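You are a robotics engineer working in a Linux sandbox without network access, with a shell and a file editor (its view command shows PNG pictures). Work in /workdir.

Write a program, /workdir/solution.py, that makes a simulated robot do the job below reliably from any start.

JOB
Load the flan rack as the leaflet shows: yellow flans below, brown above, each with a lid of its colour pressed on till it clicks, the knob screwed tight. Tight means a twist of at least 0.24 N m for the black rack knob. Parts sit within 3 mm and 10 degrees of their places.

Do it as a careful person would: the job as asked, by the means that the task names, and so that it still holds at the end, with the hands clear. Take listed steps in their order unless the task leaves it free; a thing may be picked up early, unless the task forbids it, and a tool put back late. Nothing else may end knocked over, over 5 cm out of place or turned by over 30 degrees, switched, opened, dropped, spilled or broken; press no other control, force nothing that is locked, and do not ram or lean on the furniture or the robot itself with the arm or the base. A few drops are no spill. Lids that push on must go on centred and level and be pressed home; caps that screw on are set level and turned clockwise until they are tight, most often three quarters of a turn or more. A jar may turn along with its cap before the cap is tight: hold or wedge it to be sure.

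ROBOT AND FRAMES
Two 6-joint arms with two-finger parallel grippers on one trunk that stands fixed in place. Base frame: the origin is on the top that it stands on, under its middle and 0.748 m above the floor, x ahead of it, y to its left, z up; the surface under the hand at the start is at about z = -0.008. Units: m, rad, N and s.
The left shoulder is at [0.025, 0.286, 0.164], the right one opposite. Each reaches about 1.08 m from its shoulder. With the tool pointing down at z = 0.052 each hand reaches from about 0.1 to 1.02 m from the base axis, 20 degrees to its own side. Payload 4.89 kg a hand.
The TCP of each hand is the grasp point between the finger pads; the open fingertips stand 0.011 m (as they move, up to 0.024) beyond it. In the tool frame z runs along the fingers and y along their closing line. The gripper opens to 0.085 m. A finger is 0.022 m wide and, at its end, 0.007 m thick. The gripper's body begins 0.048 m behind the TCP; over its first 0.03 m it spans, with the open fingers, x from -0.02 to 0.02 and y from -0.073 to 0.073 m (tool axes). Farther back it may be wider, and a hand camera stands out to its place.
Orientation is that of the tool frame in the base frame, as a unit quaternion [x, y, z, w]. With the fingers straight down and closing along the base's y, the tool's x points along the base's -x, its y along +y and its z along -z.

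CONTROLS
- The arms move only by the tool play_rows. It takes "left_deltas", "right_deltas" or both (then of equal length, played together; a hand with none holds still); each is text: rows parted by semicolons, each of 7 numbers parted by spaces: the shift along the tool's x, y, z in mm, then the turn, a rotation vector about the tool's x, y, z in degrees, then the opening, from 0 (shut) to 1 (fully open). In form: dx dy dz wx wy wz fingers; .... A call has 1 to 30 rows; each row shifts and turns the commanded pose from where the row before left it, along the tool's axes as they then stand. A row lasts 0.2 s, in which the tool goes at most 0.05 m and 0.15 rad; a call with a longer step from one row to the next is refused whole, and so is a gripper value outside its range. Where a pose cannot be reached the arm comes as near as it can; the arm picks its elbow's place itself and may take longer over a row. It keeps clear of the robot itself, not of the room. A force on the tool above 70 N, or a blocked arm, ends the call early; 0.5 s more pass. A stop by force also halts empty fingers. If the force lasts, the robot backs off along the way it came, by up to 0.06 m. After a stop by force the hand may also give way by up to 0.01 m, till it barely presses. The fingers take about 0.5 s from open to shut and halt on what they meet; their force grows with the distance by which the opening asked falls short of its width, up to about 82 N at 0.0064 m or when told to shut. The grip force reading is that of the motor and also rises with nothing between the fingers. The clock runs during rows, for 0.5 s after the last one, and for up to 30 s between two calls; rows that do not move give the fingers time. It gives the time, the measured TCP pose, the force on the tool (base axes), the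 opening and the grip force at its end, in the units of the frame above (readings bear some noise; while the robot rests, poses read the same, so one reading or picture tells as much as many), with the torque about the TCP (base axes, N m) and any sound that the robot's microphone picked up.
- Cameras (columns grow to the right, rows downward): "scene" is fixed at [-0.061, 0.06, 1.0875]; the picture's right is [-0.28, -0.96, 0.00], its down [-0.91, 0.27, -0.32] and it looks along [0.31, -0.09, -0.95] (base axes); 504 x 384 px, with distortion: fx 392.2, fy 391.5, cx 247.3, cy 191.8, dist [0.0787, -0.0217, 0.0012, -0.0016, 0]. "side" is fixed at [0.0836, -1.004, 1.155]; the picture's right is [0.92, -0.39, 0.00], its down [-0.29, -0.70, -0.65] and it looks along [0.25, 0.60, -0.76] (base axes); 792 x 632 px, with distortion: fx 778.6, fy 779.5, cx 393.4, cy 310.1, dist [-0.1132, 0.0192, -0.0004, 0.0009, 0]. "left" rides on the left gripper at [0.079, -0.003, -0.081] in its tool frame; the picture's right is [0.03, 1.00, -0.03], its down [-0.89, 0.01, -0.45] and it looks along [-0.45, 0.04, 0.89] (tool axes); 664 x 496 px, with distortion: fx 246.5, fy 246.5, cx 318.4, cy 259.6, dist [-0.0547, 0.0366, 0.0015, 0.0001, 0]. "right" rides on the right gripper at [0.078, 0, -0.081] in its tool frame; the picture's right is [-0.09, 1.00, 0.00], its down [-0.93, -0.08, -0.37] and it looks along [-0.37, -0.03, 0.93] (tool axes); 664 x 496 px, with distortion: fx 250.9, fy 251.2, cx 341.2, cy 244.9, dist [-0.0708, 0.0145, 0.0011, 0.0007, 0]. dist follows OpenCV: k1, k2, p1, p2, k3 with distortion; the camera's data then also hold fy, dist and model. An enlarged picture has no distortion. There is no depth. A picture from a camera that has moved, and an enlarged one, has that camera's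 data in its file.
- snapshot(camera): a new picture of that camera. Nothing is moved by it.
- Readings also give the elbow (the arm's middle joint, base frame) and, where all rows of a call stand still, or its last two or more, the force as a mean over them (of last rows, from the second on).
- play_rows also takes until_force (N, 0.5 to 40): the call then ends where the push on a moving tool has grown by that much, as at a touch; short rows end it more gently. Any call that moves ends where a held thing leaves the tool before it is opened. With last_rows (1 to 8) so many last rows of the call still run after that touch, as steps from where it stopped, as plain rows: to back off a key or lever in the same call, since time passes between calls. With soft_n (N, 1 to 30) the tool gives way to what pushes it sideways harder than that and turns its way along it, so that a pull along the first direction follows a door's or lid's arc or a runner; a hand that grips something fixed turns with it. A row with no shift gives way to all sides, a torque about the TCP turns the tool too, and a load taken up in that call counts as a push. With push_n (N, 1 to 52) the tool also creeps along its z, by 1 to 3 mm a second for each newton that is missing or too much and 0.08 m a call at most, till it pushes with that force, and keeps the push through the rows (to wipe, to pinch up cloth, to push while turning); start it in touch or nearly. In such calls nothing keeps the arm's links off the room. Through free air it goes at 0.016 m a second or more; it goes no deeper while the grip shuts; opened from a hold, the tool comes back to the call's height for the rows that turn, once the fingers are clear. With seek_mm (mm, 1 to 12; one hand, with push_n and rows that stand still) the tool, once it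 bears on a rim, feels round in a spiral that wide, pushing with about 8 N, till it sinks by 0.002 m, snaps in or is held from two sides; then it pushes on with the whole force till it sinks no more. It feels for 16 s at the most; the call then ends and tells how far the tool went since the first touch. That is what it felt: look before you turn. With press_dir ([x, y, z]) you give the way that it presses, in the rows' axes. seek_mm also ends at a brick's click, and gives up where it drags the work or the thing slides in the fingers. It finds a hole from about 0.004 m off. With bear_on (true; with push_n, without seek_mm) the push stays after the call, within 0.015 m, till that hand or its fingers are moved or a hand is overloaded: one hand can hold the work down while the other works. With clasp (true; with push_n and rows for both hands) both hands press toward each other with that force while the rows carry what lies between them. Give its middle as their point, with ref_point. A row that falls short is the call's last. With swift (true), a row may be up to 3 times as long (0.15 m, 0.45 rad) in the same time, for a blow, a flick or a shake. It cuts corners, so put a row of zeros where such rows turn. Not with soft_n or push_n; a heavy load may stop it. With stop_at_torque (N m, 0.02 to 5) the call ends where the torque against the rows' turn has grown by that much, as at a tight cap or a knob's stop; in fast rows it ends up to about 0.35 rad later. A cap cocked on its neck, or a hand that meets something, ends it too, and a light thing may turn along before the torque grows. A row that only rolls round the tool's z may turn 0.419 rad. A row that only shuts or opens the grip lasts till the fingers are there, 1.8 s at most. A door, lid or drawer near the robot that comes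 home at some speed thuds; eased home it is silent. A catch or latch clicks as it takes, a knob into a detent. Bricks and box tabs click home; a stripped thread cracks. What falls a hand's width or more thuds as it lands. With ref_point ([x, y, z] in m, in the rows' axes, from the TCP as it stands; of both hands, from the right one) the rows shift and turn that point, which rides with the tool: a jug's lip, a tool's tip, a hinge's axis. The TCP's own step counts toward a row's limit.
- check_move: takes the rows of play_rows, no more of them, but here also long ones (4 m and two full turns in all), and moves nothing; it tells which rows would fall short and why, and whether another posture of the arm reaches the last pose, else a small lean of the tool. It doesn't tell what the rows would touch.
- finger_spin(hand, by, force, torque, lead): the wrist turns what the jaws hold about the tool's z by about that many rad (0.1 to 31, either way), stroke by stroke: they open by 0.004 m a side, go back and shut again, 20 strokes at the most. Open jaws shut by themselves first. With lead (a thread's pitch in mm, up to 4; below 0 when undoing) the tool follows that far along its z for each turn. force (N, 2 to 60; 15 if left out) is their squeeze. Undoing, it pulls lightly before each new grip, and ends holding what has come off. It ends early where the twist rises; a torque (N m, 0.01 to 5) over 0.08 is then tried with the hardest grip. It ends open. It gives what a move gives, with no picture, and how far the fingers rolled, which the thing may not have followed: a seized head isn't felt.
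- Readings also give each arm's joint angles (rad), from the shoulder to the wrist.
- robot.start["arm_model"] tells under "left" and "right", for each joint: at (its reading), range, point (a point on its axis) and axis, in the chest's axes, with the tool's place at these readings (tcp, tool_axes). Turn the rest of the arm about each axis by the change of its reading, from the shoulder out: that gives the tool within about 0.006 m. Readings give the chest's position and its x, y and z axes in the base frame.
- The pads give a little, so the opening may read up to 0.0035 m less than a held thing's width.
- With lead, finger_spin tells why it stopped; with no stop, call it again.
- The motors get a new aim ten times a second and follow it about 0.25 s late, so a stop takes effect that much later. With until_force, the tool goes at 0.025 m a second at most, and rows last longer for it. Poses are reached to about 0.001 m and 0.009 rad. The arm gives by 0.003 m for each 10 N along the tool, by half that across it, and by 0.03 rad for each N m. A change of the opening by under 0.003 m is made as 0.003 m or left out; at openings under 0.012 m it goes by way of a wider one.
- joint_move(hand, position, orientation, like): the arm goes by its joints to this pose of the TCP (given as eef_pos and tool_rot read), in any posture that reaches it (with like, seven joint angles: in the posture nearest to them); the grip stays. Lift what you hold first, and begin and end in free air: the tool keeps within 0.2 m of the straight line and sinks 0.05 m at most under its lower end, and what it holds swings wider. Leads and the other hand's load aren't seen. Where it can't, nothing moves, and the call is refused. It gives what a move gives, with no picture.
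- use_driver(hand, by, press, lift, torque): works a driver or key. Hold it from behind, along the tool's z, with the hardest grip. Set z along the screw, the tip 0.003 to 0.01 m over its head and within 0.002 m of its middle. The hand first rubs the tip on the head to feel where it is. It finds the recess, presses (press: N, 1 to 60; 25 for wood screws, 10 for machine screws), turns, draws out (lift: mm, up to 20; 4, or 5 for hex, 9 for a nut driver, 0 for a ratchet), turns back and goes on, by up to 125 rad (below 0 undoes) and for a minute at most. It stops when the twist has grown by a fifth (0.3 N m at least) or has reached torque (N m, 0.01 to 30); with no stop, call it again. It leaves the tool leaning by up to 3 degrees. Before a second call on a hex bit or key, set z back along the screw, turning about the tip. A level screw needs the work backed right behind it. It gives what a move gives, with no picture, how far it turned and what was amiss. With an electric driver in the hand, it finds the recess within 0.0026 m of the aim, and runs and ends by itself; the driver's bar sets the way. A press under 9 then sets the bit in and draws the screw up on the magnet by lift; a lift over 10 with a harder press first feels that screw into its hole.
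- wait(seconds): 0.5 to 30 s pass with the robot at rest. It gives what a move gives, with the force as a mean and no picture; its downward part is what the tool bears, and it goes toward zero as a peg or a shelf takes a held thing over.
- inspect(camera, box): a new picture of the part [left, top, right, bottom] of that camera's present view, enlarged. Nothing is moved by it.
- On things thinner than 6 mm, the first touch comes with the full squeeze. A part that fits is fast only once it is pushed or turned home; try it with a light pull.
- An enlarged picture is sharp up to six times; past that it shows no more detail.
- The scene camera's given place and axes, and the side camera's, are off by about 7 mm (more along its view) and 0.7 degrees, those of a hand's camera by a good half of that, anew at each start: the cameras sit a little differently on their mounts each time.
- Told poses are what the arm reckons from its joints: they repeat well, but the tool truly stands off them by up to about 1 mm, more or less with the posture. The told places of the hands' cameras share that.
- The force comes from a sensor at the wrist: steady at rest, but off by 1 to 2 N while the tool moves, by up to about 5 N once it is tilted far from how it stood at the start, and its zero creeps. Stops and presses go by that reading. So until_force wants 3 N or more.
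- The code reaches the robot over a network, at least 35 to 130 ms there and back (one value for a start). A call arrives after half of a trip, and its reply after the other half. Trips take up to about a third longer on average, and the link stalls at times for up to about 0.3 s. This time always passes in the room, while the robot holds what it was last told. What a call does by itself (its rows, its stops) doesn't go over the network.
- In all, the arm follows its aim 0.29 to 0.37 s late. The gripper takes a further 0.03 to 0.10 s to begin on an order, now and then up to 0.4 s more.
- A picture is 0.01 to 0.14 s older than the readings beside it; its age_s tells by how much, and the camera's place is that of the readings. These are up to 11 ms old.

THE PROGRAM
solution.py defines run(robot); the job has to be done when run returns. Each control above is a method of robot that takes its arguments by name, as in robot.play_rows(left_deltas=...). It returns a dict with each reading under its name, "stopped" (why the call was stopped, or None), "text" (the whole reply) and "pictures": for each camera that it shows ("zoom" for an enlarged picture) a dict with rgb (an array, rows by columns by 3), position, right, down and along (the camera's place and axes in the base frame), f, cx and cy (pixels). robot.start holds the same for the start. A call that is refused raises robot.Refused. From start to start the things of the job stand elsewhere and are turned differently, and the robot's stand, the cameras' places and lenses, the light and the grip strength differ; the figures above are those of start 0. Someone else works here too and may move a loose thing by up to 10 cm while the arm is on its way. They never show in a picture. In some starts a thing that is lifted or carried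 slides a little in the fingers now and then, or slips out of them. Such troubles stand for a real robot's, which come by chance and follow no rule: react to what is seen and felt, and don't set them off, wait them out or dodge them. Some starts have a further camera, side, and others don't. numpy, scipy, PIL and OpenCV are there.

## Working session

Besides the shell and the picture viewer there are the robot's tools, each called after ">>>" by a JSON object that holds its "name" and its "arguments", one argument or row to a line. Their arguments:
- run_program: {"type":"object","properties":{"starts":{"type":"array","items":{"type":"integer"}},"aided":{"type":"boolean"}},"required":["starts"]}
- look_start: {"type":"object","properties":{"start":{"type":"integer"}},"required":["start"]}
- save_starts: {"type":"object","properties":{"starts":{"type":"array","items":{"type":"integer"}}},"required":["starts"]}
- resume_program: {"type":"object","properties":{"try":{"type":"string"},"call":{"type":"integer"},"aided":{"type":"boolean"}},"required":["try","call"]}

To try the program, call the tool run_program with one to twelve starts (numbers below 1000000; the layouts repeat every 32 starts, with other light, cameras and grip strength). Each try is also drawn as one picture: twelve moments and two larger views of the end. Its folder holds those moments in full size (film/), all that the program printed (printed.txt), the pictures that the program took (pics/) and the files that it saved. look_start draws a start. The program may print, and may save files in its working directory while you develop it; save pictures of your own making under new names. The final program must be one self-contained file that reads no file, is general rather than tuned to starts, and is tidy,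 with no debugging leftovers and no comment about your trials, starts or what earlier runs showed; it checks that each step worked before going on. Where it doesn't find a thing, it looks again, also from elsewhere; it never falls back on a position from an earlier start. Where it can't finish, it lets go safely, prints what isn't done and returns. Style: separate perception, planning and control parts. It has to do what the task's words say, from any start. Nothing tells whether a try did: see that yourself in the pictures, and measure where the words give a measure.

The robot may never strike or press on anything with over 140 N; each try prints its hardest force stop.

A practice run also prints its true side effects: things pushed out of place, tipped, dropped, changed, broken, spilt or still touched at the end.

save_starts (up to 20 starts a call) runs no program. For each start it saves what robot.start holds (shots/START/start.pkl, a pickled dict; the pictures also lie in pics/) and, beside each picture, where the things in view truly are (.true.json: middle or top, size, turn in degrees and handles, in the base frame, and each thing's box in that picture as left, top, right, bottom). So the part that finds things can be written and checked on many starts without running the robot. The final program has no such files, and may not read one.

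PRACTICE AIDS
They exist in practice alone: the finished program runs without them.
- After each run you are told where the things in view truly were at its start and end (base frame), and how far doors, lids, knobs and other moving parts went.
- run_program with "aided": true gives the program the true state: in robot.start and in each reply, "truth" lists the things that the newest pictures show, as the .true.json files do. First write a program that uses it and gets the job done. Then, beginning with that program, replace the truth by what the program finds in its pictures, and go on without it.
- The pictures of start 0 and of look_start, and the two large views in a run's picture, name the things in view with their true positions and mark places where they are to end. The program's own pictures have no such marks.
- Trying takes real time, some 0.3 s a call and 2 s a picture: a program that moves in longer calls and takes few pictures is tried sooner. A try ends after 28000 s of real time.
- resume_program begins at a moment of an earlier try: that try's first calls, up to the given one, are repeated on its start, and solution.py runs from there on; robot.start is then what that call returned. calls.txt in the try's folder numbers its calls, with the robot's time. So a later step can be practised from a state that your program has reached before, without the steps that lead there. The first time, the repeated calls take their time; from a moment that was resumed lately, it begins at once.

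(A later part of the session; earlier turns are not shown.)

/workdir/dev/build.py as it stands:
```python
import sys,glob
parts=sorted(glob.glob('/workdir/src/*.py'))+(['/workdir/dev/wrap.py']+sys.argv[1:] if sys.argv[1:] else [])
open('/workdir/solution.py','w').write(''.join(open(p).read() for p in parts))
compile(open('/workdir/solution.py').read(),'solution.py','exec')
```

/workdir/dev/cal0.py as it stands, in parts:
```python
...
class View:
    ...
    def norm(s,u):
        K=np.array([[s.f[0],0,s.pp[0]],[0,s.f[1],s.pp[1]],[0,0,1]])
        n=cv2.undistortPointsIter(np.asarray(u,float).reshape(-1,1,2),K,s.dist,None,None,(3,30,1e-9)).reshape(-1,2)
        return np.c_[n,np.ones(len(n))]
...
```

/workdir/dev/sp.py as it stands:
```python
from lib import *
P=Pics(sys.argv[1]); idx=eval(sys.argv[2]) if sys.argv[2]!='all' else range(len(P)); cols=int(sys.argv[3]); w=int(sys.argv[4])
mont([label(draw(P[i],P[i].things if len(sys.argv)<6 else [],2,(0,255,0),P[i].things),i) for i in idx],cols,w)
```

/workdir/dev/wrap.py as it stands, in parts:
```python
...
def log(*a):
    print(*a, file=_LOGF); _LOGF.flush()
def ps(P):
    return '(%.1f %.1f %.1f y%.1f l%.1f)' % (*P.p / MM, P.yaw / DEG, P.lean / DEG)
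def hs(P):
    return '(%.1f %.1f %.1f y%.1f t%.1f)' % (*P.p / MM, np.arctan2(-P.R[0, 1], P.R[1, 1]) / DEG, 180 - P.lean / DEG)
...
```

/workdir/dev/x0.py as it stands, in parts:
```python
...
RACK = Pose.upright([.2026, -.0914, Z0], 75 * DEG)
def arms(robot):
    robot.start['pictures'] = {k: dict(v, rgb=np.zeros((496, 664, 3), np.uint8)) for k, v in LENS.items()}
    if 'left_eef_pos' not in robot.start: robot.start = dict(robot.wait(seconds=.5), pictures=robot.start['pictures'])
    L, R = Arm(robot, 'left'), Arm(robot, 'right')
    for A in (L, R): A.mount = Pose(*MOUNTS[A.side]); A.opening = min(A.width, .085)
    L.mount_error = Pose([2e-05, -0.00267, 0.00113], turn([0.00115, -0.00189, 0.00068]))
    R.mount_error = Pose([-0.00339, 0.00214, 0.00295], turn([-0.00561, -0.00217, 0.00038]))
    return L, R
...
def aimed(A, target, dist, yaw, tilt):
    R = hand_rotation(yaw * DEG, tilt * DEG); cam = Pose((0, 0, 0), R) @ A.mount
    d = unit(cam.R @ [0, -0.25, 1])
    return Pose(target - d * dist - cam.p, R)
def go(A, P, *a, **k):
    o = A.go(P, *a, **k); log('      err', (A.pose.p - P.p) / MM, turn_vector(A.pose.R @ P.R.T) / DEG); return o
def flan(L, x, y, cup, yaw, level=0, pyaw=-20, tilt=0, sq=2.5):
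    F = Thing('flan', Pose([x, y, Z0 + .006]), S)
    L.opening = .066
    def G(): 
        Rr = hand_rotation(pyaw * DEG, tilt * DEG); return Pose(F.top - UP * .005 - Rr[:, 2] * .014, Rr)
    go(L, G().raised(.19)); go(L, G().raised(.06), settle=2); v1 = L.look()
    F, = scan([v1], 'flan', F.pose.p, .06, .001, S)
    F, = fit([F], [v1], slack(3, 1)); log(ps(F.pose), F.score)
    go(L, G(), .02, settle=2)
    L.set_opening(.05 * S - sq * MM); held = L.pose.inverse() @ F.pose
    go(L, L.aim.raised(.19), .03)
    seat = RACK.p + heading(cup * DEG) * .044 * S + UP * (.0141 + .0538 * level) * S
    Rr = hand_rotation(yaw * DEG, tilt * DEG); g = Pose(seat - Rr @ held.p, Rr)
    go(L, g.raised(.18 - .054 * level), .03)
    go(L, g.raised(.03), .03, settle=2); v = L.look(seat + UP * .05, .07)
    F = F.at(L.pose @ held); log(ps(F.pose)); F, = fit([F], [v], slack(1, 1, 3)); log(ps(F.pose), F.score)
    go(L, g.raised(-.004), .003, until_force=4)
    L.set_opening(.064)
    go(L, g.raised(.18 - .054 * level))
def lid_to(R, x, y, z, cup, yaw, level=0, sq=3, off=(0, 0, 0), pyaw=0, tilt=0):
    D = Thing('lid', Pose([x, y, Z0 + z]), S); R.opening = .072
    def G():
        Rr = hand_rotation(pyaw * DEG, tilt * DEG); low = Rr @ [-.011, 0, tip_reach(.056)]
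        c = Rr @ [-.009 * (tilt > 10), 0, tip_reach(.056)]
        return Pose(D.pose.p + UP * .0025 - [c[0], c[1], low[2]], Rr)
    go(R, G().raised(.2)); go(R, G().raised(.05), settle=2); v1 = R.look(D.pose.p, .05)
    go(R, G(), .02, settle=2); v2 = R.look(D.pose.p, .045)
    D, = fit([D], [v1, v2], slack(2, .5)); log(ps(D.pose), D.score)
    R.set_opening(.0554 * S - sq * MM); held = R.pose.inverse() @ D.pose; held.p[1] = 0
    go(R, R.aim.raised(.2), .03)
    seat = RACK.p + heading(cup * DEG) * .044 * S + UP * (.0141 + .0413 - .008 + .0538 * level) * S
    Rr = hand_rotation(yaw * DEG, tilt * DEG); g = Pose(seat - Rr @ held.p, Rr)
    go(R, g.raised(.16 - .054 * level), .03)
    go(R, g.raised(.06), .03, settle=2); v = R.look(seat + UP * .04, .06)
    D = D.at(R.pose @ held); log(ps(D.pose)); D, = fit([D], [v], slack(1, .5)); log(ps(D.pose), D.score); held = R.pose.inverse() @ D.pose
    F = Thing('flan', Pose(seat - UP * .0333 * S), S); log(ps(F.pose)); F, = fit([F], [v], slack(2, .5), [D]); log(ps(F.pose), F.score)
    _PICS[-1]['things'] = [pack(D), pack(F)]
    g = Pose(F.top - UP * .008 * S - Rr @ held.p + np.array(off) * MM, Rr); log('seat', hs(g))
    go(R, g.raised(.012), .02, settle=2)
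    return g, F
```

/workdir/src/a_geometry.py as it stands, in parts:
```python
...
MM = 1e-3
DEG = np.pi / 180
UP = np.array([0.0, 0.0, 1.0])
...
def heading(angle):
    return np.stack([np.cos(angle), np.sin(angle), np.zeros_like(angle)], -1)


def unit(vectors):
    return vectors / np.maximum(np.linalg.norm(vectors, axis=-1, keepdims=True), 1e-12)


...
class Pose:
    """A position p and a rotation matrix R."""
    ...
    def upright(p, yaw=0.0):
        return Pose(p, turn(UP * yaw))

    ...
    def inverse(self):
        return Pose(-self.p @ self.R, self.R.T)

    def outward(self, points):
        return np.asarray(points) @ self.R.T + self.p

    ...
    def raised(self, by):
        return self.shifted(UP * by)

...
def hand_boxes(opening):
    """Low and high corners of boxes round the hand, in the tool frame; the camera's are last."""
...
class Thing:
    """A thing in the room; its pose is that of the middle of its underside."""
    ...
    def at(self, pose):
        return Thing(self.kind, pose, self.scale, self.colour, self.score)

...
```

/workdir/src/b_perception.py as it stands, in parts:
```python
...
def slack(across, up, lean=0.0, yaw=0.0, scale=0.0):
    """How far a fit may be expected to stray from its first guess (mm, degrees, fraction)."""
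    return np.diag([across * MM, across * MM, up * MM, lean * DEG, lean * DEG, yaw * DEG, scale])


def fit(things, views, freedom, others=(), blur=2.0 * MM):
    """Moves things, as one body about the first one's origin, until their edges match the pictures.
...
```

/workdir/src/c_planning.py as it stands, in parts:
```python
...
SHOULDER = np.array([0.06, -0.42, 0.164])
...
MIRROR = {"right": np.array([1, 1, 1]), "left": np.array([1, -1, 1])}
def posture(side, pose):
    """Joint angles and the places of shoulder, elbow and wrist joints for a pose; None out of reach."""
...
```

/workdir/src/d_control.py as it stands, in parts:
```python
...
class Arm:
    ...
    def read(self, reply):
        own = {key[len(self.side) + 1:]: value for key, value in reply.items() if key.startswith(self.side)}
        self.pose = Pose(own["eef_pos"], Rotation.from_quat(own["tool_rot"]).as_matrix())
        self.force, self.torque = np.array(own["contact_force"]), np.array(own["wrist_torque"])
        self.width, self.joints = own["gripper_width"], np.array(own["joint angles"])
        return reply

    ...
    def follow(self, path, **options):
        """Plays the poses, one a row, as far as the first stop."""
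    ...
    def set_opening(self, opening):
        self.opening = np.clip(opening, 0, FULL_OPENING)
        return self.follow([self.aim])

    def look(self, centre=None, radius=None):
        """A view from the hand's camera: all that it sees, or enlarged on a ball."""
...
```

```bash
cd /workdir && cat > dev/t7.py <<'E'
from lib import *
O=pickle.load(open('/workdir/runs/010_start0/reach.pkl','rb'))
rows=[]
for side,r,b,yaw,tilt,pts,text in O:
    m=re.search(r'short: row (\d+).*?: (.*?);',text)
    if not m: 
        rows.append((tilt,posture(side,Pose(*pts[-1]))[0][2],np.nan,r,yaw-b,posture(side,Pose(*pts[-1]))[0][5],pts[-1][0][2],'')); continue
    k=int(m.group(1))-1; a=posture(side,Pose(*pts[k-1]))[0]; c=posture(side,Pose(*pts[k]))
    rows.append((tilt,a[2],c[0][2] if c else -1,r,yaw-b,a[5],pts[k][0][2],side[0]+' '+m.group(2)[-12:]))
for t in (0,15,30,45):
    print(t,'max ok q3',max(r[1] for r in rows if r[0]==t).round(2))
    for r in sorted([r for r in rows if r[0]==t and r[7]],key=lambda r:r[2])[:(40 if t==0 else 12)]: print('   ',np.array(r[1:7]),r[7])
E
python dev/t7.py
```

```text
0 max ok q3 2.78
    [   2.08    2.31    0.2  -160.59    2.35    0.25] l robot's body
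    [ 2.5   2.54  0.2  55.4  -1.69  0.16] r robot's body
    [ 2.51  2.54  0.2  63.48 -1.84  0.16] l robot's body
    [   2.51    2.54    0.2  -121.28    1.37    0.16] r robot's body
    [   2.54    2.57    0.21 -130.      1.57    0.14] r robot's body
    [   2.61    2.65    0.21 -102.71    1.09    0.11] l robot's body
    [  2.61   2.65   0.21 -44.42   0.07   0.11] l robot's body
    [  2.64   2.68   0.21 -27.6   -0.19   0.1 ] l robot's body
    [ 2.74  2.78  0.22 70.28 -1.88  0.05] l robot's body
    [ 2.75  2.78  0.23  7.96 -0.74  0.04] l robot's body
    [  2.75   2.78   0.23 111.2   -2.55   0.04] l robot's body
    [   2.75    2.78    0.23 -117.6     1.45    0.04] r robot's body
    [   2.76    2.78    0.26 -180.99    2.62    0.01] r robot's body
    [  2.75   2.78   0.23 -73.07   0.67   0.04] r robot's body
    [  2.76   2.78   0.26 -71.28   0.7    0.01] r robot's body
    [   2.75    2.78    0.21 -143.93    1.84    0.05] r robot's body
    [   2.75    2.78    0.23 -173.68    2.42    0.04] l robot's body
    [  2.75   2.79   0.21 113.48  -2.66   0.05] l robot's body
    [ 2.75  2.79  0.21  5.17 -0.77  0.05] l robot's body
    [  2.76   2.79   0.23 -70.71   0.62   0.04] r robot's body
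    [  2.76   2.79   0.23 -35.26  -0.     0.04] l robot's body
    [  2.76   2.79   0.23 107.46  -2.49   0.04] l robot's body
    [ 2.76  2.79  0.23 25.37 -1.06  0.04] r robot's body
    [ 2.76  2.79  0.23 69.24 -1.83  0.04] l robot's body
    [  2.76   2.79   0.21 -98.52   1.02   0.05] r robot's body
    [  2.76   2.79   0.24 -60.87   0.48   0.02] r robot's body
    [ 2.77  2.79  0.25 37.39 -1.21  0.01] l robot's body
    [  2.76   2.79   0.23 128.5   -2.87   0.04] r robot's body
    [  2.76   2.8    0.21 -98.69   1.02   0.05] l robot's body
    [  2.76   2.8    0.21 -94.14   0.94   0.05] l robot's body
    [  2.77   2.8    0.25 -86.8    0.96   0.01] r robot's body
    [   2.76    2.8     0.23 -186.88    2.63    0.04] l robot's body
    [ 2.76  2.8   0.23  8.26 -0.77  0.04] r robot's body
    [  2.76   2.8    0.23 -15.01  -0.37   0.04] r robot's body
    [  2.77   2.8    0.24 -13.93  -0.35   0.02] r robot's body
    [  2.77   2.8    0.25 -29.65  -0.04   0.01] r robot's body
    [  2.77   2.8    0.25 -95.04   1.1    0.01] r robot's body
    [   2.77    2.8     0.22 -142.53    1.85    0.04] l robot's body
    [   2.76    2.8     0.2  -173.11    2.3     0.05] l robot's body
    [ 2.78  2.8   0.25 99.47 -2.3   0.01] r robot's body
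15 max ok q3 2.77
    [  1.94   2.27   0.13 -20.9   -0.07   0.25] l robot's body
    [  2.28   2.32   0.13 -15.01  -0.57   0.23] l robot's body
    [  2.28   2.32   0.12 -22.65  -0.54   0.23] l robot's body
    [ 2.28  2.32  0.12 -8.98 -0.69  0.23] l robot's body
    [ 2.35  2.39  0.15 -8.5  -0.58  0.2 ] r robot's body
    [  2.38   2.42   0.16 -51.18  -0.07   0.19] l robot's body
    [ 2.46  2.5   0.16 13.8  -0.81  0.16] r robot's body
    [ 2.5   2.54  0.16 21.28 -0.89  0.14] r robot's body
    [ 2.54  2.58  0.16 48.48 -1.31  0.14] r robot's body
    [  2.55   2.59   0.18 -57.57   0.11   0.11] r robot's body
    [  2.61   2.64   0.18 -20.7   -0.32   0.08] r robot's body
    [ 2.77  2.8   0.19 28.48 -0.93  0.01] l robot's body
30 max ok q3 2.75
    [  2.27   2.31   0.13 -33.72  -0.26   0.22] r robot's body
    [  2.27   2.31   0.13 -44.08  -0.18   0.22] l robot's body
    [  2.27   2.31   0.13 -53.02  -0.12   0.22] l robot's body
    [  2.28   2.32   0.14 -67.21  -0.     0.22] r robot's body
    [  2.3    2.34   0.13 -21.35  -0.33   0.2 ] r robot's body
    [  2.3    2.34   0.13 -14.31  -0.39   0.2 ] r robot's body
    [  2.35   2.38   0.16 -35.86  -0.15   0.17] l robot's body
    [  2.57   2.6    0.16 -32.44  -0.18   0.07] l robot's body
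    [ 2.67  2.7   0.14 42.24 -0.91  0.07] l robot's body
45 max ok q3 2.64
    [ 1.84  1.83  0.25 44.08 -0.63  0.3 ] l robot's body
    [  2.22   2.26   0.13 -57.69  -0.07   0.23] l robot's body
    [  2.25   2.29   0.14 -60.55  -0.04   0.22] l robot's body
    [ 2.29  2.31  0.24 13.86 -0.35  0.05] l robot's body
    [ 2.35  2.38  0.13 -6.78 -0.3   0.16] r robot's body
    [ 2.56  2.59  0.13 29.62 -0.54  0.07] l robot's body
```

```bash
cd /workdir && cat > dev/t7.py <<'E'
from lib import *
O=pickle.load(open('/workdir/runs/010_start0/reach.pkl','rb'))
def feat(side,P):
    a,J=posture(side,Pose(*P)); e=J[1]*MIRROR[side]-SHOULDER
    return np.array([*a,e@heading(a[0]),e[2],*(J[0]*MIRROR[side])])
ok=[]
for side,r,b,yaw,tilt,pts,text in O:
    m=re.search(r'short: row (\d+).*?: (.*?);',text)
    k=int(m.group(1))-1 if m else len(pts)
    ok+=[feat(side,P) for P in pts[:k]]
    if m:
        f=feat(side,pts[k])
        if f[2]<2.77: print(side[0],k,tilt,f,text[text.index('rad;')+4:][:30] if 'rad;' in text else '')
ok=np.array(ok); print(ok.min(0),ok.max(0))
E
python dev/t7.py; python - <<'E'
import pickle
s=pickle.load(open('/workdir/shots/0/start.pkl','rb'))
for j in s['arm_model']['right']['joints'] if 'joints' in s['arm_model']['right'] else [s['arm_model']['right']]: print(j)
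E
```

```text
l 14 0 [ 0.16 -0.8   2.68  1.88  1.57 -0.19  0.07  0.18 -0.24 -0.47  0.46]  no clear posture reaches the 
r 10 45 [-0.03 -0.4   2.38  1.24  1.86 -0.3   0.2   0.23 -0.1  -0.42  0.56]  another posture of the arm re
l 5 45 [-1.07 -0.58  2.26  0.9   1.64 -0.07  0.16  0.31 -0.05 -0.22  0.52]  no clear posture reaches the 
l 6 30 [-0.22 -0.74  2.31  1.05  1.67 -0.18  0.11  0.31 -0.22 -0.36  0.48]  no clear posture reaches the 
l 17 45 [ 1.32  0.11  2.31  1.69  1.9  -0.35  0.31  0.13  0.07 -0.37  0.59]  no clear posture reaches the 
r 11 15 [ 0.74 -0.8   2.54  1.57  1.78 -0.89  0.08  0.23 -0.17 -0.63  0.46]  no clear posture reaches the 
r 15 15 [-0.49 -0.65  2.64  1.74  1.65 -0.32  0.1   0.18 -0.17 -0.3   0.5 ]  no clear posture reaches the 
l 4 0 [-0.83 -0.92  2.31  1.39  1.57  2.07  0.05  0.33 -0.17 -0.17  0.42]  another posture of the arm re
l 6 30 [-1.22 -0.76  2.31  1.03  1.64 -0.12  0.1   0.32 -0.04 -0.14  0.47]  no clear posture reaches the 
r 7 30 [ 0.43 -0.7   2.34  1.16  1.79 -0.39  0.12  0.3  -0.19 -0.53  0.49]  another posture of the arm re
l 6 45 [ 0.32 -0.56  2.29  0.95  1.61 -0.04  0.16  0.3  -0.15 -0.49  0.52]  no clear posture reaches the 
l 16 30 [-0.45 -0.53  2.7   1.86  2.   -0.91  0.11  0.15 -0.13 -0.33  0.53]  no clear posture reaches the 
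r 11 0 [ 0.86 -0.89  2.57  1.69  1.57  1.57  0.06  0.22 -0.15 -0.67  0.43]  another posture of the arm re
r 6 30 [ 0.29 -0.73  2.31  1.08  1.72 -0.26  0.11  0.31 -0.21 -0.5   0.48]  no clear posture reaches the 
l 3 45 [ 1.52 -0.11  1.83  1.11  2.1  -0.63  0.34  0.36  0.06 -0.47  0.59]  no clear posture reaches the 
l 8 15 [-0.72 -0.91  2.42  1.24  1.59 -0.07  0.05  0.29 -0.19 -0.2   0.42]  no clear posture reaches the 
l 10 0 [ 0.86 -0.94  2.54  1.6   1.57 -1.84  0.05  0.24 -0.16 -0.68  0.41]  another posture of the arm re
l 16 45 [ 0.28 -0.24  2.59  1.69  2.04 -0.54  0.18  0.14 -0.04 -0.45  0.58]  another posture of the arm re
l 5 15 [-0.39 -0.94  2.32  1.16  1.71 -0.57  0.04  0.33 -0.26 -0.29  0.42]  no clear posture reaches the 
l 5 15 [ 0.64 -0.98  2.32  1.11  1.71 -0.54  0.03  0.33 -0.22 -0.63  0.4 ]  no clear posture reaches the 
l 5 15 [ 0.43 -0.98  2.32  1.14  1.74 -0.69  0.03  0.32 -0.26 -0.57  0.4 ]  no clear posture reaches the 
r 11 15 [ 0.91 -0.88  2.58  1.63  1.82 -1.31  0.06  0.22 -0.14 -0.68  0.43]  another posture of the arm re
l 9 30 [-0.44 -0.61  2.38  1.25  1.66 -0.15  0.14  0.27 -0.16 -0.32  0.51]  no clear posture reaches the 
r 6 30 [-0.68 -0.79  2.32  1.01  1.57 -0.    0.09  0.32 -0.18 -0.23  0.46]  no clear posture reaches the 
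l 13 0 [-0.51 -0.88  2.65  1.77  1.57  0.07  0.06  0.19 -0.23 -0.26  0.43]  no clear posture reaches the 
r 7 15 [-0.36 -0.89  2.39  1.28  1.72 -0.58  0.06  0.3  -0.25 -0.3   0.43]  no clear posture reaches the 
r 10 15 [ 0.41 -0.83  2.5   1.49  1.76 -0.81  0.08  0.25 -0.23 -0.54  0.45]  no clear posture reaches the 
r 13 15 [ 0.33 -0.79  2.59  1.54  1.54  0.11  0.08  0.21 -0.23 -0.52  0.46]  no clear posture reaches the 
r 7 30 [ 0.63 -0.69  2.34  1.15  1.76 -0.33  0.12  0.3  -0.16 -0.58  0.49]  no clear posture reaches the 
l 13 0 [-0.9  -0.88  2.65  1.77  1.57  1.09  0.06  0.19 -0.14 -0.16  0.44]  another posture of the arm re
l 16 30 [-0.21 -0.44  2.6   1.65  1.67 -0.18  0.14  0.16 -0.12 -0.38  0.55]  no clear posture reaches the 
r 10 0 [ 0.01 -0.93  2.54  1.61  1.57 -1.69  0.05  0.24 -0.28 -0.42  0.42]  another posture of the arm re
l 4 15 [-0.81 -0.94  2.27  1.11  1.7  -0.51  0.04  0.34 -0.18 -0.17  0.42]  no clear posture reaches the 
r 10 0 [ 0.33 -0.95  2.54  1.59  1.57  1.37  0.05  0.24 -0.27 -0.53  0.41]  another posture of the arm re
[-1.22 -0.97  1.7   0.86  1.27 -2.87  0.03  0.07 -0.28 -0.7   0.4 ] [ 1.47  0.29  2.78  2.58  2.13  2.81  0.39  0.4   0.17 -0.14  0.59]
{'at': [0.0637, -0.09634, 0.0, 1.8045, 1.70693, 1.57115, 0.06353], 'range': [[-2.96706, 2.96706], [-1.65806, 1.95477], [0.0, 0.0], [0.03491, 2.86234], [-1.15192, 4.76475], [-2.96706, 2.96706], [-3.05433, 3.05433]], 'point': [[0.06, -0.42, 0.0], [0.0512, -0.2823, 0.0], [0.0512, -0.2823, 0.0], [0.0188, -0.4156, 0.4231], [0.4063, -0.3909, 0.3694], [0.3982, -0.2642, 0.3694], [0.4979, -0.2579, 0.2693]], 'axis': [[0.0, 0.0, 1.0], [-0.0636, 0.998, 0.0], [0.0, 0.0, 0.0], [-0.0636, 0.998, 0.0], [0.0636, -0.998, 0.0], [-0.998, -0.0636, 0.0012], [-0.0011, -0.0004, -1.0]], 'slides': [False, False, False, False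, False, False, False], 'tcp': [0.4977, -0.2579, 0.1272], 'tool_axes': [[-1.0, 0.0, 0.0011], [0.0, 1.0, -0.0004], [-0.0011, -0.0004, -1.0]]}
```

```bash
cd /workdir && cat > dev/t7.py <<'E'
from lib import *
O=pickle.load(open('/workdir/runs/010_start0/reach.pkl','rb'))
C=np.array([c for lo,hi in hand_boxes(.085) for c in product(*zip(lo,hi))])
def seg(P,a,b):
    t=np.clip((P-a)@(b-a)/((b-a)@(b-a)),0,1); return np.linalg.norm(P-a-t[:,None]*(b-a),axis=1)
def feat(side,P):
    a,J=posture(side,Pose(*P)); J=J*MIRROR[side]; inw=heading(a[0]+np.pi/2)*.138
    H=Pose(*P).outward(C)*MIRROR[side]; w=unit(J[3]-J[2])
    return np.array([a[2],*seg(np.array([J[2],J[2]-.03*w]),SHOULDER+inw,J[0]+inw)/MM,seg(H,SHOULDER+inw,J[0]+inw).min()/MM,seg(H,SHOULDER*[1,1,0],SHOULDER).min()/MM])
ok=[]
for side,r,b,yaw,tilt,pts,text in O:
    m=re.search(r'short: row (\d+).*?: (.*?);',text)
    k=int(m.group(1))-1 if m else len(pts)
    ok+=[feat(side,P) for P in pts[:k]]
    if m:
        f=feat(side,pts[k])
        if f[0]<2.77: print(side[0],k,tilt,f.round(1),end=' | ')
ok=np.array(ok); print();print(np.sort(ok,0)[:12:3])
E
python dev/t7.py
```

```text
l 14 0 [  2.7 175.6 154.8  70.4 123.1] | r 10 45 [  2.4 270.7 258.1  83.3 116.7] | l 5 45 [  2.3 302.6 296.4  73.3 107.4] | l 6 30 [  2.3 290.1 280.8  73.2 104.1] | l 17 45 [  2.3 290.9 266.3 215.6 214.2] | r 11 15 [  2.5 222.5 205.5  79.8 121.9] | r 15 15 [  2.6 188.7 170.1  72.  105.1] | l 4 0 [  2.3 289.8 271.6 124.  192.8] | l 6 30 [  2.3 288.9 280.4  71.2 101.9] | r 7 30 [  2.3 281.1 269.6  75.3 115. ] | l 6 45 [  2.3 294.8 288.1  72.2 104.7] | l 16 30 [  2.7 168.7 148.7 101.   98.8] | r 11 0 [  2.6 210.7 191.8  88.4 143.1] | r 6 30 [  2.3 290.6 280.6  74.2 107.4] | l 3 45 [  1.8 379.  356.4 282.8 294.1] | l 8 15 [  2.4 259.5 247.9  80.9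 110.7] | l 10 0 [  2.5 220.8 203.2  76.6 128.4] | l 16 45 [  2.6 205.9 187.1 114.9  97.5] | l 5 15 [  2.3 288.3 276.2  80.6 131.1] | l 5 15 [  2.3 287.4 276.7  71.9 119. ] | l 5 15 [  2.3 285.9 274.5  75.1 126.8] | r 11 15 [  2.6 209.7 192.3  83.1 107.4] | l 9 30 [  2.4 269.8 257.   87.2 119. ] | r 6 30 [  2.3 287.4 279.8  75.8 105.4] | l 13 0 [  2.7 184.9 165.8  67.5 136.8] | r 7 15 [  2.4 268.6 255.2  76.  136.1] | r 10 15 [  2.5 234.3 218.4  76.6 128.2] | r 13 15 [  2.6 205.6 190.8  65.4 116.4] | r 7 30 [  2.3 282.2 270.9  73.6 112.6] | l 13 0 [  2.7 184.9 165.8  85.5 130.4] | l 16 30 [  2.6 200.8 183.3  71.9 111.6] | r 10 0 [  2.5 221.4 203.4  80.7 135.1] | l 4 15 [  2.3 298.9 287.   90.  134. ] | r 10 0 [  2.5 220.3 203.   73.8 128.5] | 
[[  1.7  139.71 110.47  75.27  97.52]
 [  1.7  141.01 111.99  78.04  97.52]
 [  1.71 141.17 113.73  79.96  98.16]
 [  1.71 142.16 116.    81.15 100.28]]
```

```bash
cd /workdir && python - <<'E'
s=open('dev/x0.py').read()
s=s.replace("go(L, G().raised(.19)); go(L, G().raised(.06), settle=2)","go(L, G() @ Pose([0, 0, -.2])); go(L, G() @ Pose([0, 0, -.06]), settle=2)")
s=s.replace("go(R, G().raised(.2)); go(R, G().raised(.05), settle=2)","go(R, G() @ Pose([0, 0, -.23])); go(R, G() @ Pose([0, 0, -.05]), settle=2)")
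s=s.replace("go(R, R.aim.raised(.2), .03)","go(R, R.aim.raised(.02)); go(R, R.aim @ Pose([0, 0, -.21]), .03)")
s+='''
def lid(R, x, y, z, cup, yaw, pressyaw, level=0, mode=0, **k):
    g, F = lid_to(R, x, y, z, cup, yaw, level, **k)
    go(R, g.raised(-.004), .002, until_force=4, **({'soft_n': 1} if mode % 2 else {}))
    R.set_opening(.07); R.look(F.top, .05)
    go(R, R.aim.raised(.15 - .054 * level)); R.opening = 0
    g = H(F.top + UP * .027, pressyaw)
    go(R, g.raised(.13 - .054 * level)); go(R, g.raised(.012), settle=1)
    if mode < 2: R.follow([R.aim] * 10, push_n=25)
    elif mode < 4: go(R, g.raised(-.015), .002, until_force=25)
    else: go(R, g.raised(-.009), .002, settle=2)
    go(R, g.raised(.03)); R.set_opening(.07); R.look(F.top, .05); go(R, g.raised(.15))
'''
open('dev/x0.py','w').write(s)
E
cat > dev/x5.py <<'E'
@spied
def run(robot):
    _ST['n'] = 58
    L, R = arms(robot)
    flan(L, .205, .2615, 195, -165, pyaw=-60, tilt=20)
    go(L, H([.38, .35, .3], -20))
    lid(R, .2435, -.2404, .006, -45, 105, 105, mode=0)
    lid(R, .3718, -.4038, .006, 195, 45, 45, mode=3, off=(0, 1.5, 0))
    lid(R, .2885, -.4372, .006, 75, 75, 75, mode=4, pyaw=10, tilt=20)
    tier = Pose.upright([.5644, -.4157, Z0], 37.9 * DEG); R.opening = .05
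    g = H(tier.p + UP * .055 * S, 7.9)
    go(R, g.raised(.18)); go(R, g.raised(.07), settle=2); v1 = R.look(tier.p, .085)
    go(R, g, .02, settle=2); v2 = R.look()
    T, = fit([Thing('tier', tier, S)], [v1, v2], slack(3, 1, 0, 3)); log(ps(T.pose), T.score)
    R.set_opening(.018); held = R.pose.inverse() @ T.pose
    go(R, g.raised(.18), .03)
    seat = Pose.upright(RACK.p + UP * .0644 * S, RACK.yaw)
    go(R, seat.raised(.10) @ held.inverse(), .03, settle=2)
    v = R.look(); T = T.at(R.pose @ held); log(ps(T.pose))
    T, = fit([T], [v], slack(1, 1, 2, 2)); log(ps(T.pose), T.score); held = R.pose.inverse() @ T.pose
    go(R, seat.raised(.092) @ held.inverse(), settle=2); log('seat', hs(seat @ held.inverse()))
    go(R, seat.raised(-.004) @ held.inverse(), .005, until_force=10, soft_n=2)
    R.set_opening(.05); go(R, R.aim.raised(.1)); go(R, H([.38, -.35, .3], 20))
    flan(L, .2951, .2659, 195, -20, 1)
    flan(L, .186, .176, 75, -105, 1)
    flan(L, .186, .075, -45, -45, 1)
    go(L, H([.38, .35, .3], -20))
    lid(R, .3187, -.2598, .006, -45, 135, 135, 1, mode=2, off=(2.5, 0, 0))
    lid(R, .3295, -.3385, .006, 195, 15, 15, 1, mode=3, off=(0, 2.5, 0), pyaw=70)
    lid(R, .1632, -.2992, .0, 75, 75, 75, 1, mode=2, pyaw=80, tilt=40)
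    go(R, H([.33, -.2, .25], 0))
    K = np.array([.3769, -.1349, Z0 + .015])
    for yaw, tilt, d in ((-10, -25, .17), (70, -25, .15), (20, 35, .15)):
        go(R, aimed(R, K, d, yaw, tilt).raised(.08 if yaw < 0 else 0), settle=2); R.look(K, .035)
    go(R, H([.35, -.15, .2], 0))
E
python dev/build.py dev/x0.py dev/x5.py
```

```text
(no output)
```

>>> {"name": "resume_program", "arguments": {
  "try": "008_start0",
  "call": 58
}}

```text
start 0: the program ran to its end; ended at 432 s after 210 calls; force stops 0; side effects: none; picture: runs/011_start0/film.png
truly, at the start (base frame, m): rack foot middle [0.203, -0.091, 0.068], turned 105.0 degrees; three-cup tier middle [0.462, 0.255, 0.02], turned -86.0 degrees; three-cup tier middle [0.574, -0.408, 0.02], turned -52.0 degrees; egg flan middle [0.205, 0.262, 0.019], turned 29.0 degrees; egg flan middle [0.281, 0.122, 0.019], turned -82.0 degrees; egg flan middle [0.28, 0.024, 0.019], turned 142.0 degrees; coffee flan middle [0.295, 0.266, 0.019], turned 0.0 degrees; coffee flan middle [0.186, 0.176, 0.019], turned -45.0 degrees; coffee flan middle [0.186, 0.075, 0.019], turned 97.0 degrees; spoked lid guard middle [0.412, -0.04, 0.001], turned -81.0 degrees; yellow flan lid middle [0.289, -0.437, 0.004], turned -125.0 degrees; yellow flan lid middle [0.372, -0.404, 0.004], turned 75.0 degrees; yellow flan lid middle [0.244, -0.24, 0.004], turned -85.0 degrees; brown flan lid middle [0.33, -0.338, 0.004], turned -141.0 degrees; brown flan lid middle [0.163, -0.299, -0.002], turned -7.0 degrees; brown flan lid middle [0.319, -0.259, 0.004], turned 110.0 degrees
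truly, at the end (base frame, m): rack foot middle [0.203, -0.091, 0.068], turned 105.0 degrees; three-cup tier middle [0.21, -0.099, 0.031], turned -136.0 degrees; three-cup tier middle [0.206, -0.08, 0.087], turned -16.0 degrees; egg flan middle [0.158, -0.101, 0.029], turned -76.0 degrees; egg flan middle [0.234, -0.123, 0.029], turned -78.0 degrees; egg flan middle [0.215, -0.047, 0.029], turned 91.0 degrees; coffee flan middle [0.159, -0.102, 0.084], turned -1.0 degrees; coffee flan middle [0.216, -0.048, 0.084], turned -129.0 degrees; coffee flan middle [0.234, -0.124, 0.084], turned 69.0 degrees; spoked lid guard middle [0.363, -0.06, 0.001], turned -59.0 degrees; yellow flan lid middle [0.215, -0.047, 0.049], turned -68.0 degrees; yellow flan lid middle [0.158, -0.101, 0.048], turned 120.0 degrees; yellow flan lid middle [0.234, -0.123, 0.048], turned 25.0 degrees; brown flan lid middle [0.159, -0.102, 0.103], turned 162.0 degrees; brown flan lid middle [0.216, -0.048, 0.103], turned -21.0 degrees; brown flan lid middle [0.299, -0.105, -0.002], turned 160.0 degrees
```

```bash
cd /workdir && cat runs/011_start0/dev.txt | grep "STOP\|heard\|push_n\|seat\|until\|w5[0-9]\.[0-9] g\|Trace\|Error" | grep -v "right=[2-9] (.* w5\|left=[2-9] (.* w5\|=1[0-9] (.* w5"| cut -c1-230 | sed 's/ \+/ /g; s/\[ /[/g; s/T \[[^]]*\]//'; grep -c pic runs/011_start0/dev.txt; tail -62 runs/011_start0/dev.txt | grep -v "err \["| head -24 | cut -c1-200 | sed 's/ \+/ /g; s/\[ /[/g; s/T \[[^]]*\]//'; cd dev;  python sp.py 011 "[13,14,15,16,29,30,34,35,37,38,-3,-2,-1]" 4 500
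```

```text
#63 t102 left=1 (207.4 257.4 49.1 y-59.9 t20.0) F [0.5 0.1 0.6]  w51.3 g21 
#68 t114 left=12 until_force=4 (153.5 -103.7 58.4 y-164.9 t20.0) F [0.7 -0.2 -0.1]  w51.3 g21 STOP<row 12 (left hand): touch ~> 
#77 t129 right=1 (243.4 -240.0 20.0 y-0.0 t0.1) F [0.2 -0.3 0.1]  w56.2 g21 
#78 t130 right=1 (243.3 -240.2 40.0 y-0.0 t0.0) F [0. 0.3 -0.4]  w56.2 g20 
seat (233.2 -125.1 62.6 y105.0 t0.0)
#84 t141 right=9 until_force=4 (233.1 -124.7 70.2 y105.0 t0.1) F [0. -0.4 -0.3]  w55.5 g16 STOP<row 5 (right hand): touch ~> 
#90 t150 right=10 push_n=25 (234.0 -124.1 76.8 y105.1 t0.3) F [-3. -3.2 25.5]  w0.0 g72 heard: snap {'heard': 'snap'}
#100 t164 right=1 (371.7 -403.8 20.1 y-0.0 t0.0) F [0.3 0.2 0.1]  w55.9 g13 
#101 t165 right=1 (371.4 -403.8 40.0 y-0.0 t0.0) F [-0.1 -0.5 -1.1]  w55.9 g14 
seat (157.4 -101.3 63.0 y45.0 t0.0)
#107 t177 right=9 until_force=4 soft_n=1 (158.3 -101.1 65.0 y45.0 t0.4) F [0. -0.9 1.3]  w55.9 g14 STOP<row 9 (right hand): touch ~> 
#113 t185 right=14 until_force=25 (157.0 -103.2 77.5 y45.1 t0.1) F [-0.6 -1. 2.6]  w0.0 g71 STOP<row 12 (right hand): touch ~> heard: snap {'heard': 'snap'}
#123 t197 right=1 (288.0 -437.2 22.9 y10.0 t20.0) F [0.9 -1. 1.9]  w56.6 g22 
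#124 t198 right=1 (287.8 -437.0 42.5 y10.0 t19.9) F [0.6 -1.2 1.1]  w56.6 g22 
seat (214.2 -48.3 65.3 y75.0 t20.0)
#130 t210 right=9 until_force=4 (214.6 -47.7 68.2 y74.8 t19.9) F [2.5 -0.4 2.5]  w55.9 g20 STOP<row 7 (right hand): touch ~> 
#131 t212 right=1 (214.6 -47.7 68.1 y74.8 t19.9) F [2.4 -0.6 1.5]  w70.3 g0 heard: snap {'heard': 'snap'}
seat (202.8 -91.3 113.9 y45.3 t0.5)
#151 t246 right=20 until_force=10 soft_n=2 (203.2 -90.9 115.4 y45.3 t0.4) F [-0.2 -0.2 1. ]  w23.6 g48 STOP<row 20 (right hand): touch ~> 
#159 t258 left=1 (294.5 265.0 48.8 y-20.2 t0.2) F [-0.4 0. -0.1]  w51.3 g21 
#164 t269 left=12 until_force=4 (158.3 -103.9 113.3 y-20.0 t0.0) F [1. 0.1 0.9]  w51.3 g21 STOP<row 12 (left hand): touch ~> 
#171 t280 left=1 (185.7 176.4 49.4 y-19.6 t0.1) F [-1. -0.1 2.2]  w51.3 g22 
#176 t290 left=12 until_force=4 (215.6 -47.6 114.0 y-105.1 t0.2) F [0.4 0.7 1.1]  w51.3 g21 STOP<row 12 (left hand): touch ~> 
#183 t301 left=1 (186.4 73.9 49.4 y-20.0 t0.1) F [-0.5 0.2 2.2]  w50.9 g21 
#188 t311 left=12 until_force=4 (235.4 -124.0 113.9 y-44.8 t0.3) F [-0.2 -0.2 0.5]  w50.9 g21 STOP<row 12 (left hand): touch ~> 
#197 t324 right=1 (319.2 -260.4 20.1 y0.1 t0.3) F [-0.1 0.3 1. ]  w56.6 g16 
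#198 t325 right=1 (318.8 -260.2 39.8 y0.1 t0.3) F [-0.1 0.3 -0.8]  w56.6 g16 
seat (237.3 -124.1 118.0 y135.0 t0.0)
#204 t337 right=9 until_force=4 (237.5 -123.8 127.1 y135.2 t0.0) F [0.3 0.1 0.5]  w56.2 g15 STOP<row 4 (right hand): touch ~> 
#210 t345 right=14 until_force=25 (234.6 -123.4 138.5 y135.1 t0.4) F [0.2 -1.2 3. ]  w0.0 g72 STOP<row 9 (right hand): touch ~> 
#220 t357 right=1 (329.0 -338.6 20.7 y70.0 t0.1) F [0.2 -0.4 0.4]  w55.9 g16 
#221 t358 right=1 (329.1 -338.6 40.3 y70.0 t0.1) F [-0.5 -0.3 -0.6]  w55.9 g16 
seat (156.5 -100.8 118.8 y15.0 t0.0)
#227 t368 right=8 until_force=4 soft_n=1 (156.5 -101.5 126.6 y14.9 t0.3) F [0.2 -0.6 0.2]  w55.9 g16 STOP<row 5 (right hand): touch ~> 
#233 t377 right=14 until_force=25 (157.1 -102.9 131.9 y14.9 t0.2) F [-0.9 -1. 3.3]  w0.0 g71 STOP<row 13 (right hand): touch ~> heard: snap {'heard': 'snap'}
seat (219.0 -42.1 122.8 y75.0 t40.0)
#250 t404 right=9 until_force=4 (219.3 -41.6 127.0 y75.1 t40.2) F [4. 0.3 3.4]  w60.8 g46 STOP<row 7 (right hand): touch ~> 
#256 t414 right=14 until_force=25 (214.2 -46.9 131.8 y74.7 t0.4) F [-1. 0.6 2.8]  w0.0 g71 STOP<row 14 (right hand): touch ~> heard: snap {'heard': 'snap'}
44
#235 t379 right=1 (158.7 -103.5 160.3 y14.9 t0.3) F [-0.1 -0.4 -0.7]  w69.9 g0 
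#236 pic 35 right f733
#237 t381 right=3 (158.6 -103.3 280.4 y14.9 t0.1) F [0. -0.7 -0.3]  w69.9 g0 
#238 t384 right=10 (190.4 -148.0 192.6 y79.9 t40.0) F [3.7 -1. 2.3]  w73.3 g0 
#239 t386 right=6 (169.6 -262.5 55.4 y79.9 t40.0) F [3.6 -0.5 2.2]  w73.3 g0 
#240 pic 36 right f830
#241 t388 right=5 (164.9 -293.2 17.3 y80.0 t39.9) F [4.6 0.2 3.3]  w73.3 g1 
#242 pic 37 right f660
(162.7 -299.4 -7.5 y0.0 l0.0) 0.9067131515366681
#243 t394 right=1 (165.3 -292.9 19.7 y80.5 t40.2) F [3.3 0.6 13.9]  w60.8 g46 
#244 t395 right=1 (164.3 -294.0 35.9 y80.3 t39.9) F [3.9 -0.6 -1.2]  w60.8 g45 
#245 t397 right=7 (187.8 -160.6 196.2 y80.3 t40.0) F [3.5 -0.9 -0.8]  w60.4 g45 
#246 t399 right=5 (215.7 -40.8 228.1 y75.1 t39.8) F [3.7 -0.7 -0.6]  w60.4 g45 
#247 t400 right=4 (216.3 -41.3 182.5 y75.0 t40.1) F [3.4 -0.2 -0.9]  w60.4 g45 
#248 pic 38 right f574
(214.5 -47.8 155.2 y-5.5 l0.4)
(211.6 -47.1 155.3 y-5.5 l0.4) 0.8322986481598654
(214.3 -47.9 61.5 y0.0 l0.0)
(214.3 -47.9 61.5 y0.0 l0.0) 0.0
seat (219.0 -42.1 122.8 y75.0 t40.0)
#249 t402 right=5 (219.3 -41.9 135.5 y75.0 t40.4) F [4. -0.3 3.4]  w60.8 g44 
#250 t404 right=9 until_force=4 (219.3 -41.6 127.0 y75.1 t40.2) F [4. 0.3 3.4]  w60.8 g46 STOP<row 7 (right hand): touch ~> 
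#251 t405 right=1 (219.9 -41.9 127.4 y75.3 t40.2) F [5.4 0. 2.6]  w70.7 g1 
#252 pic 39 right f585
```

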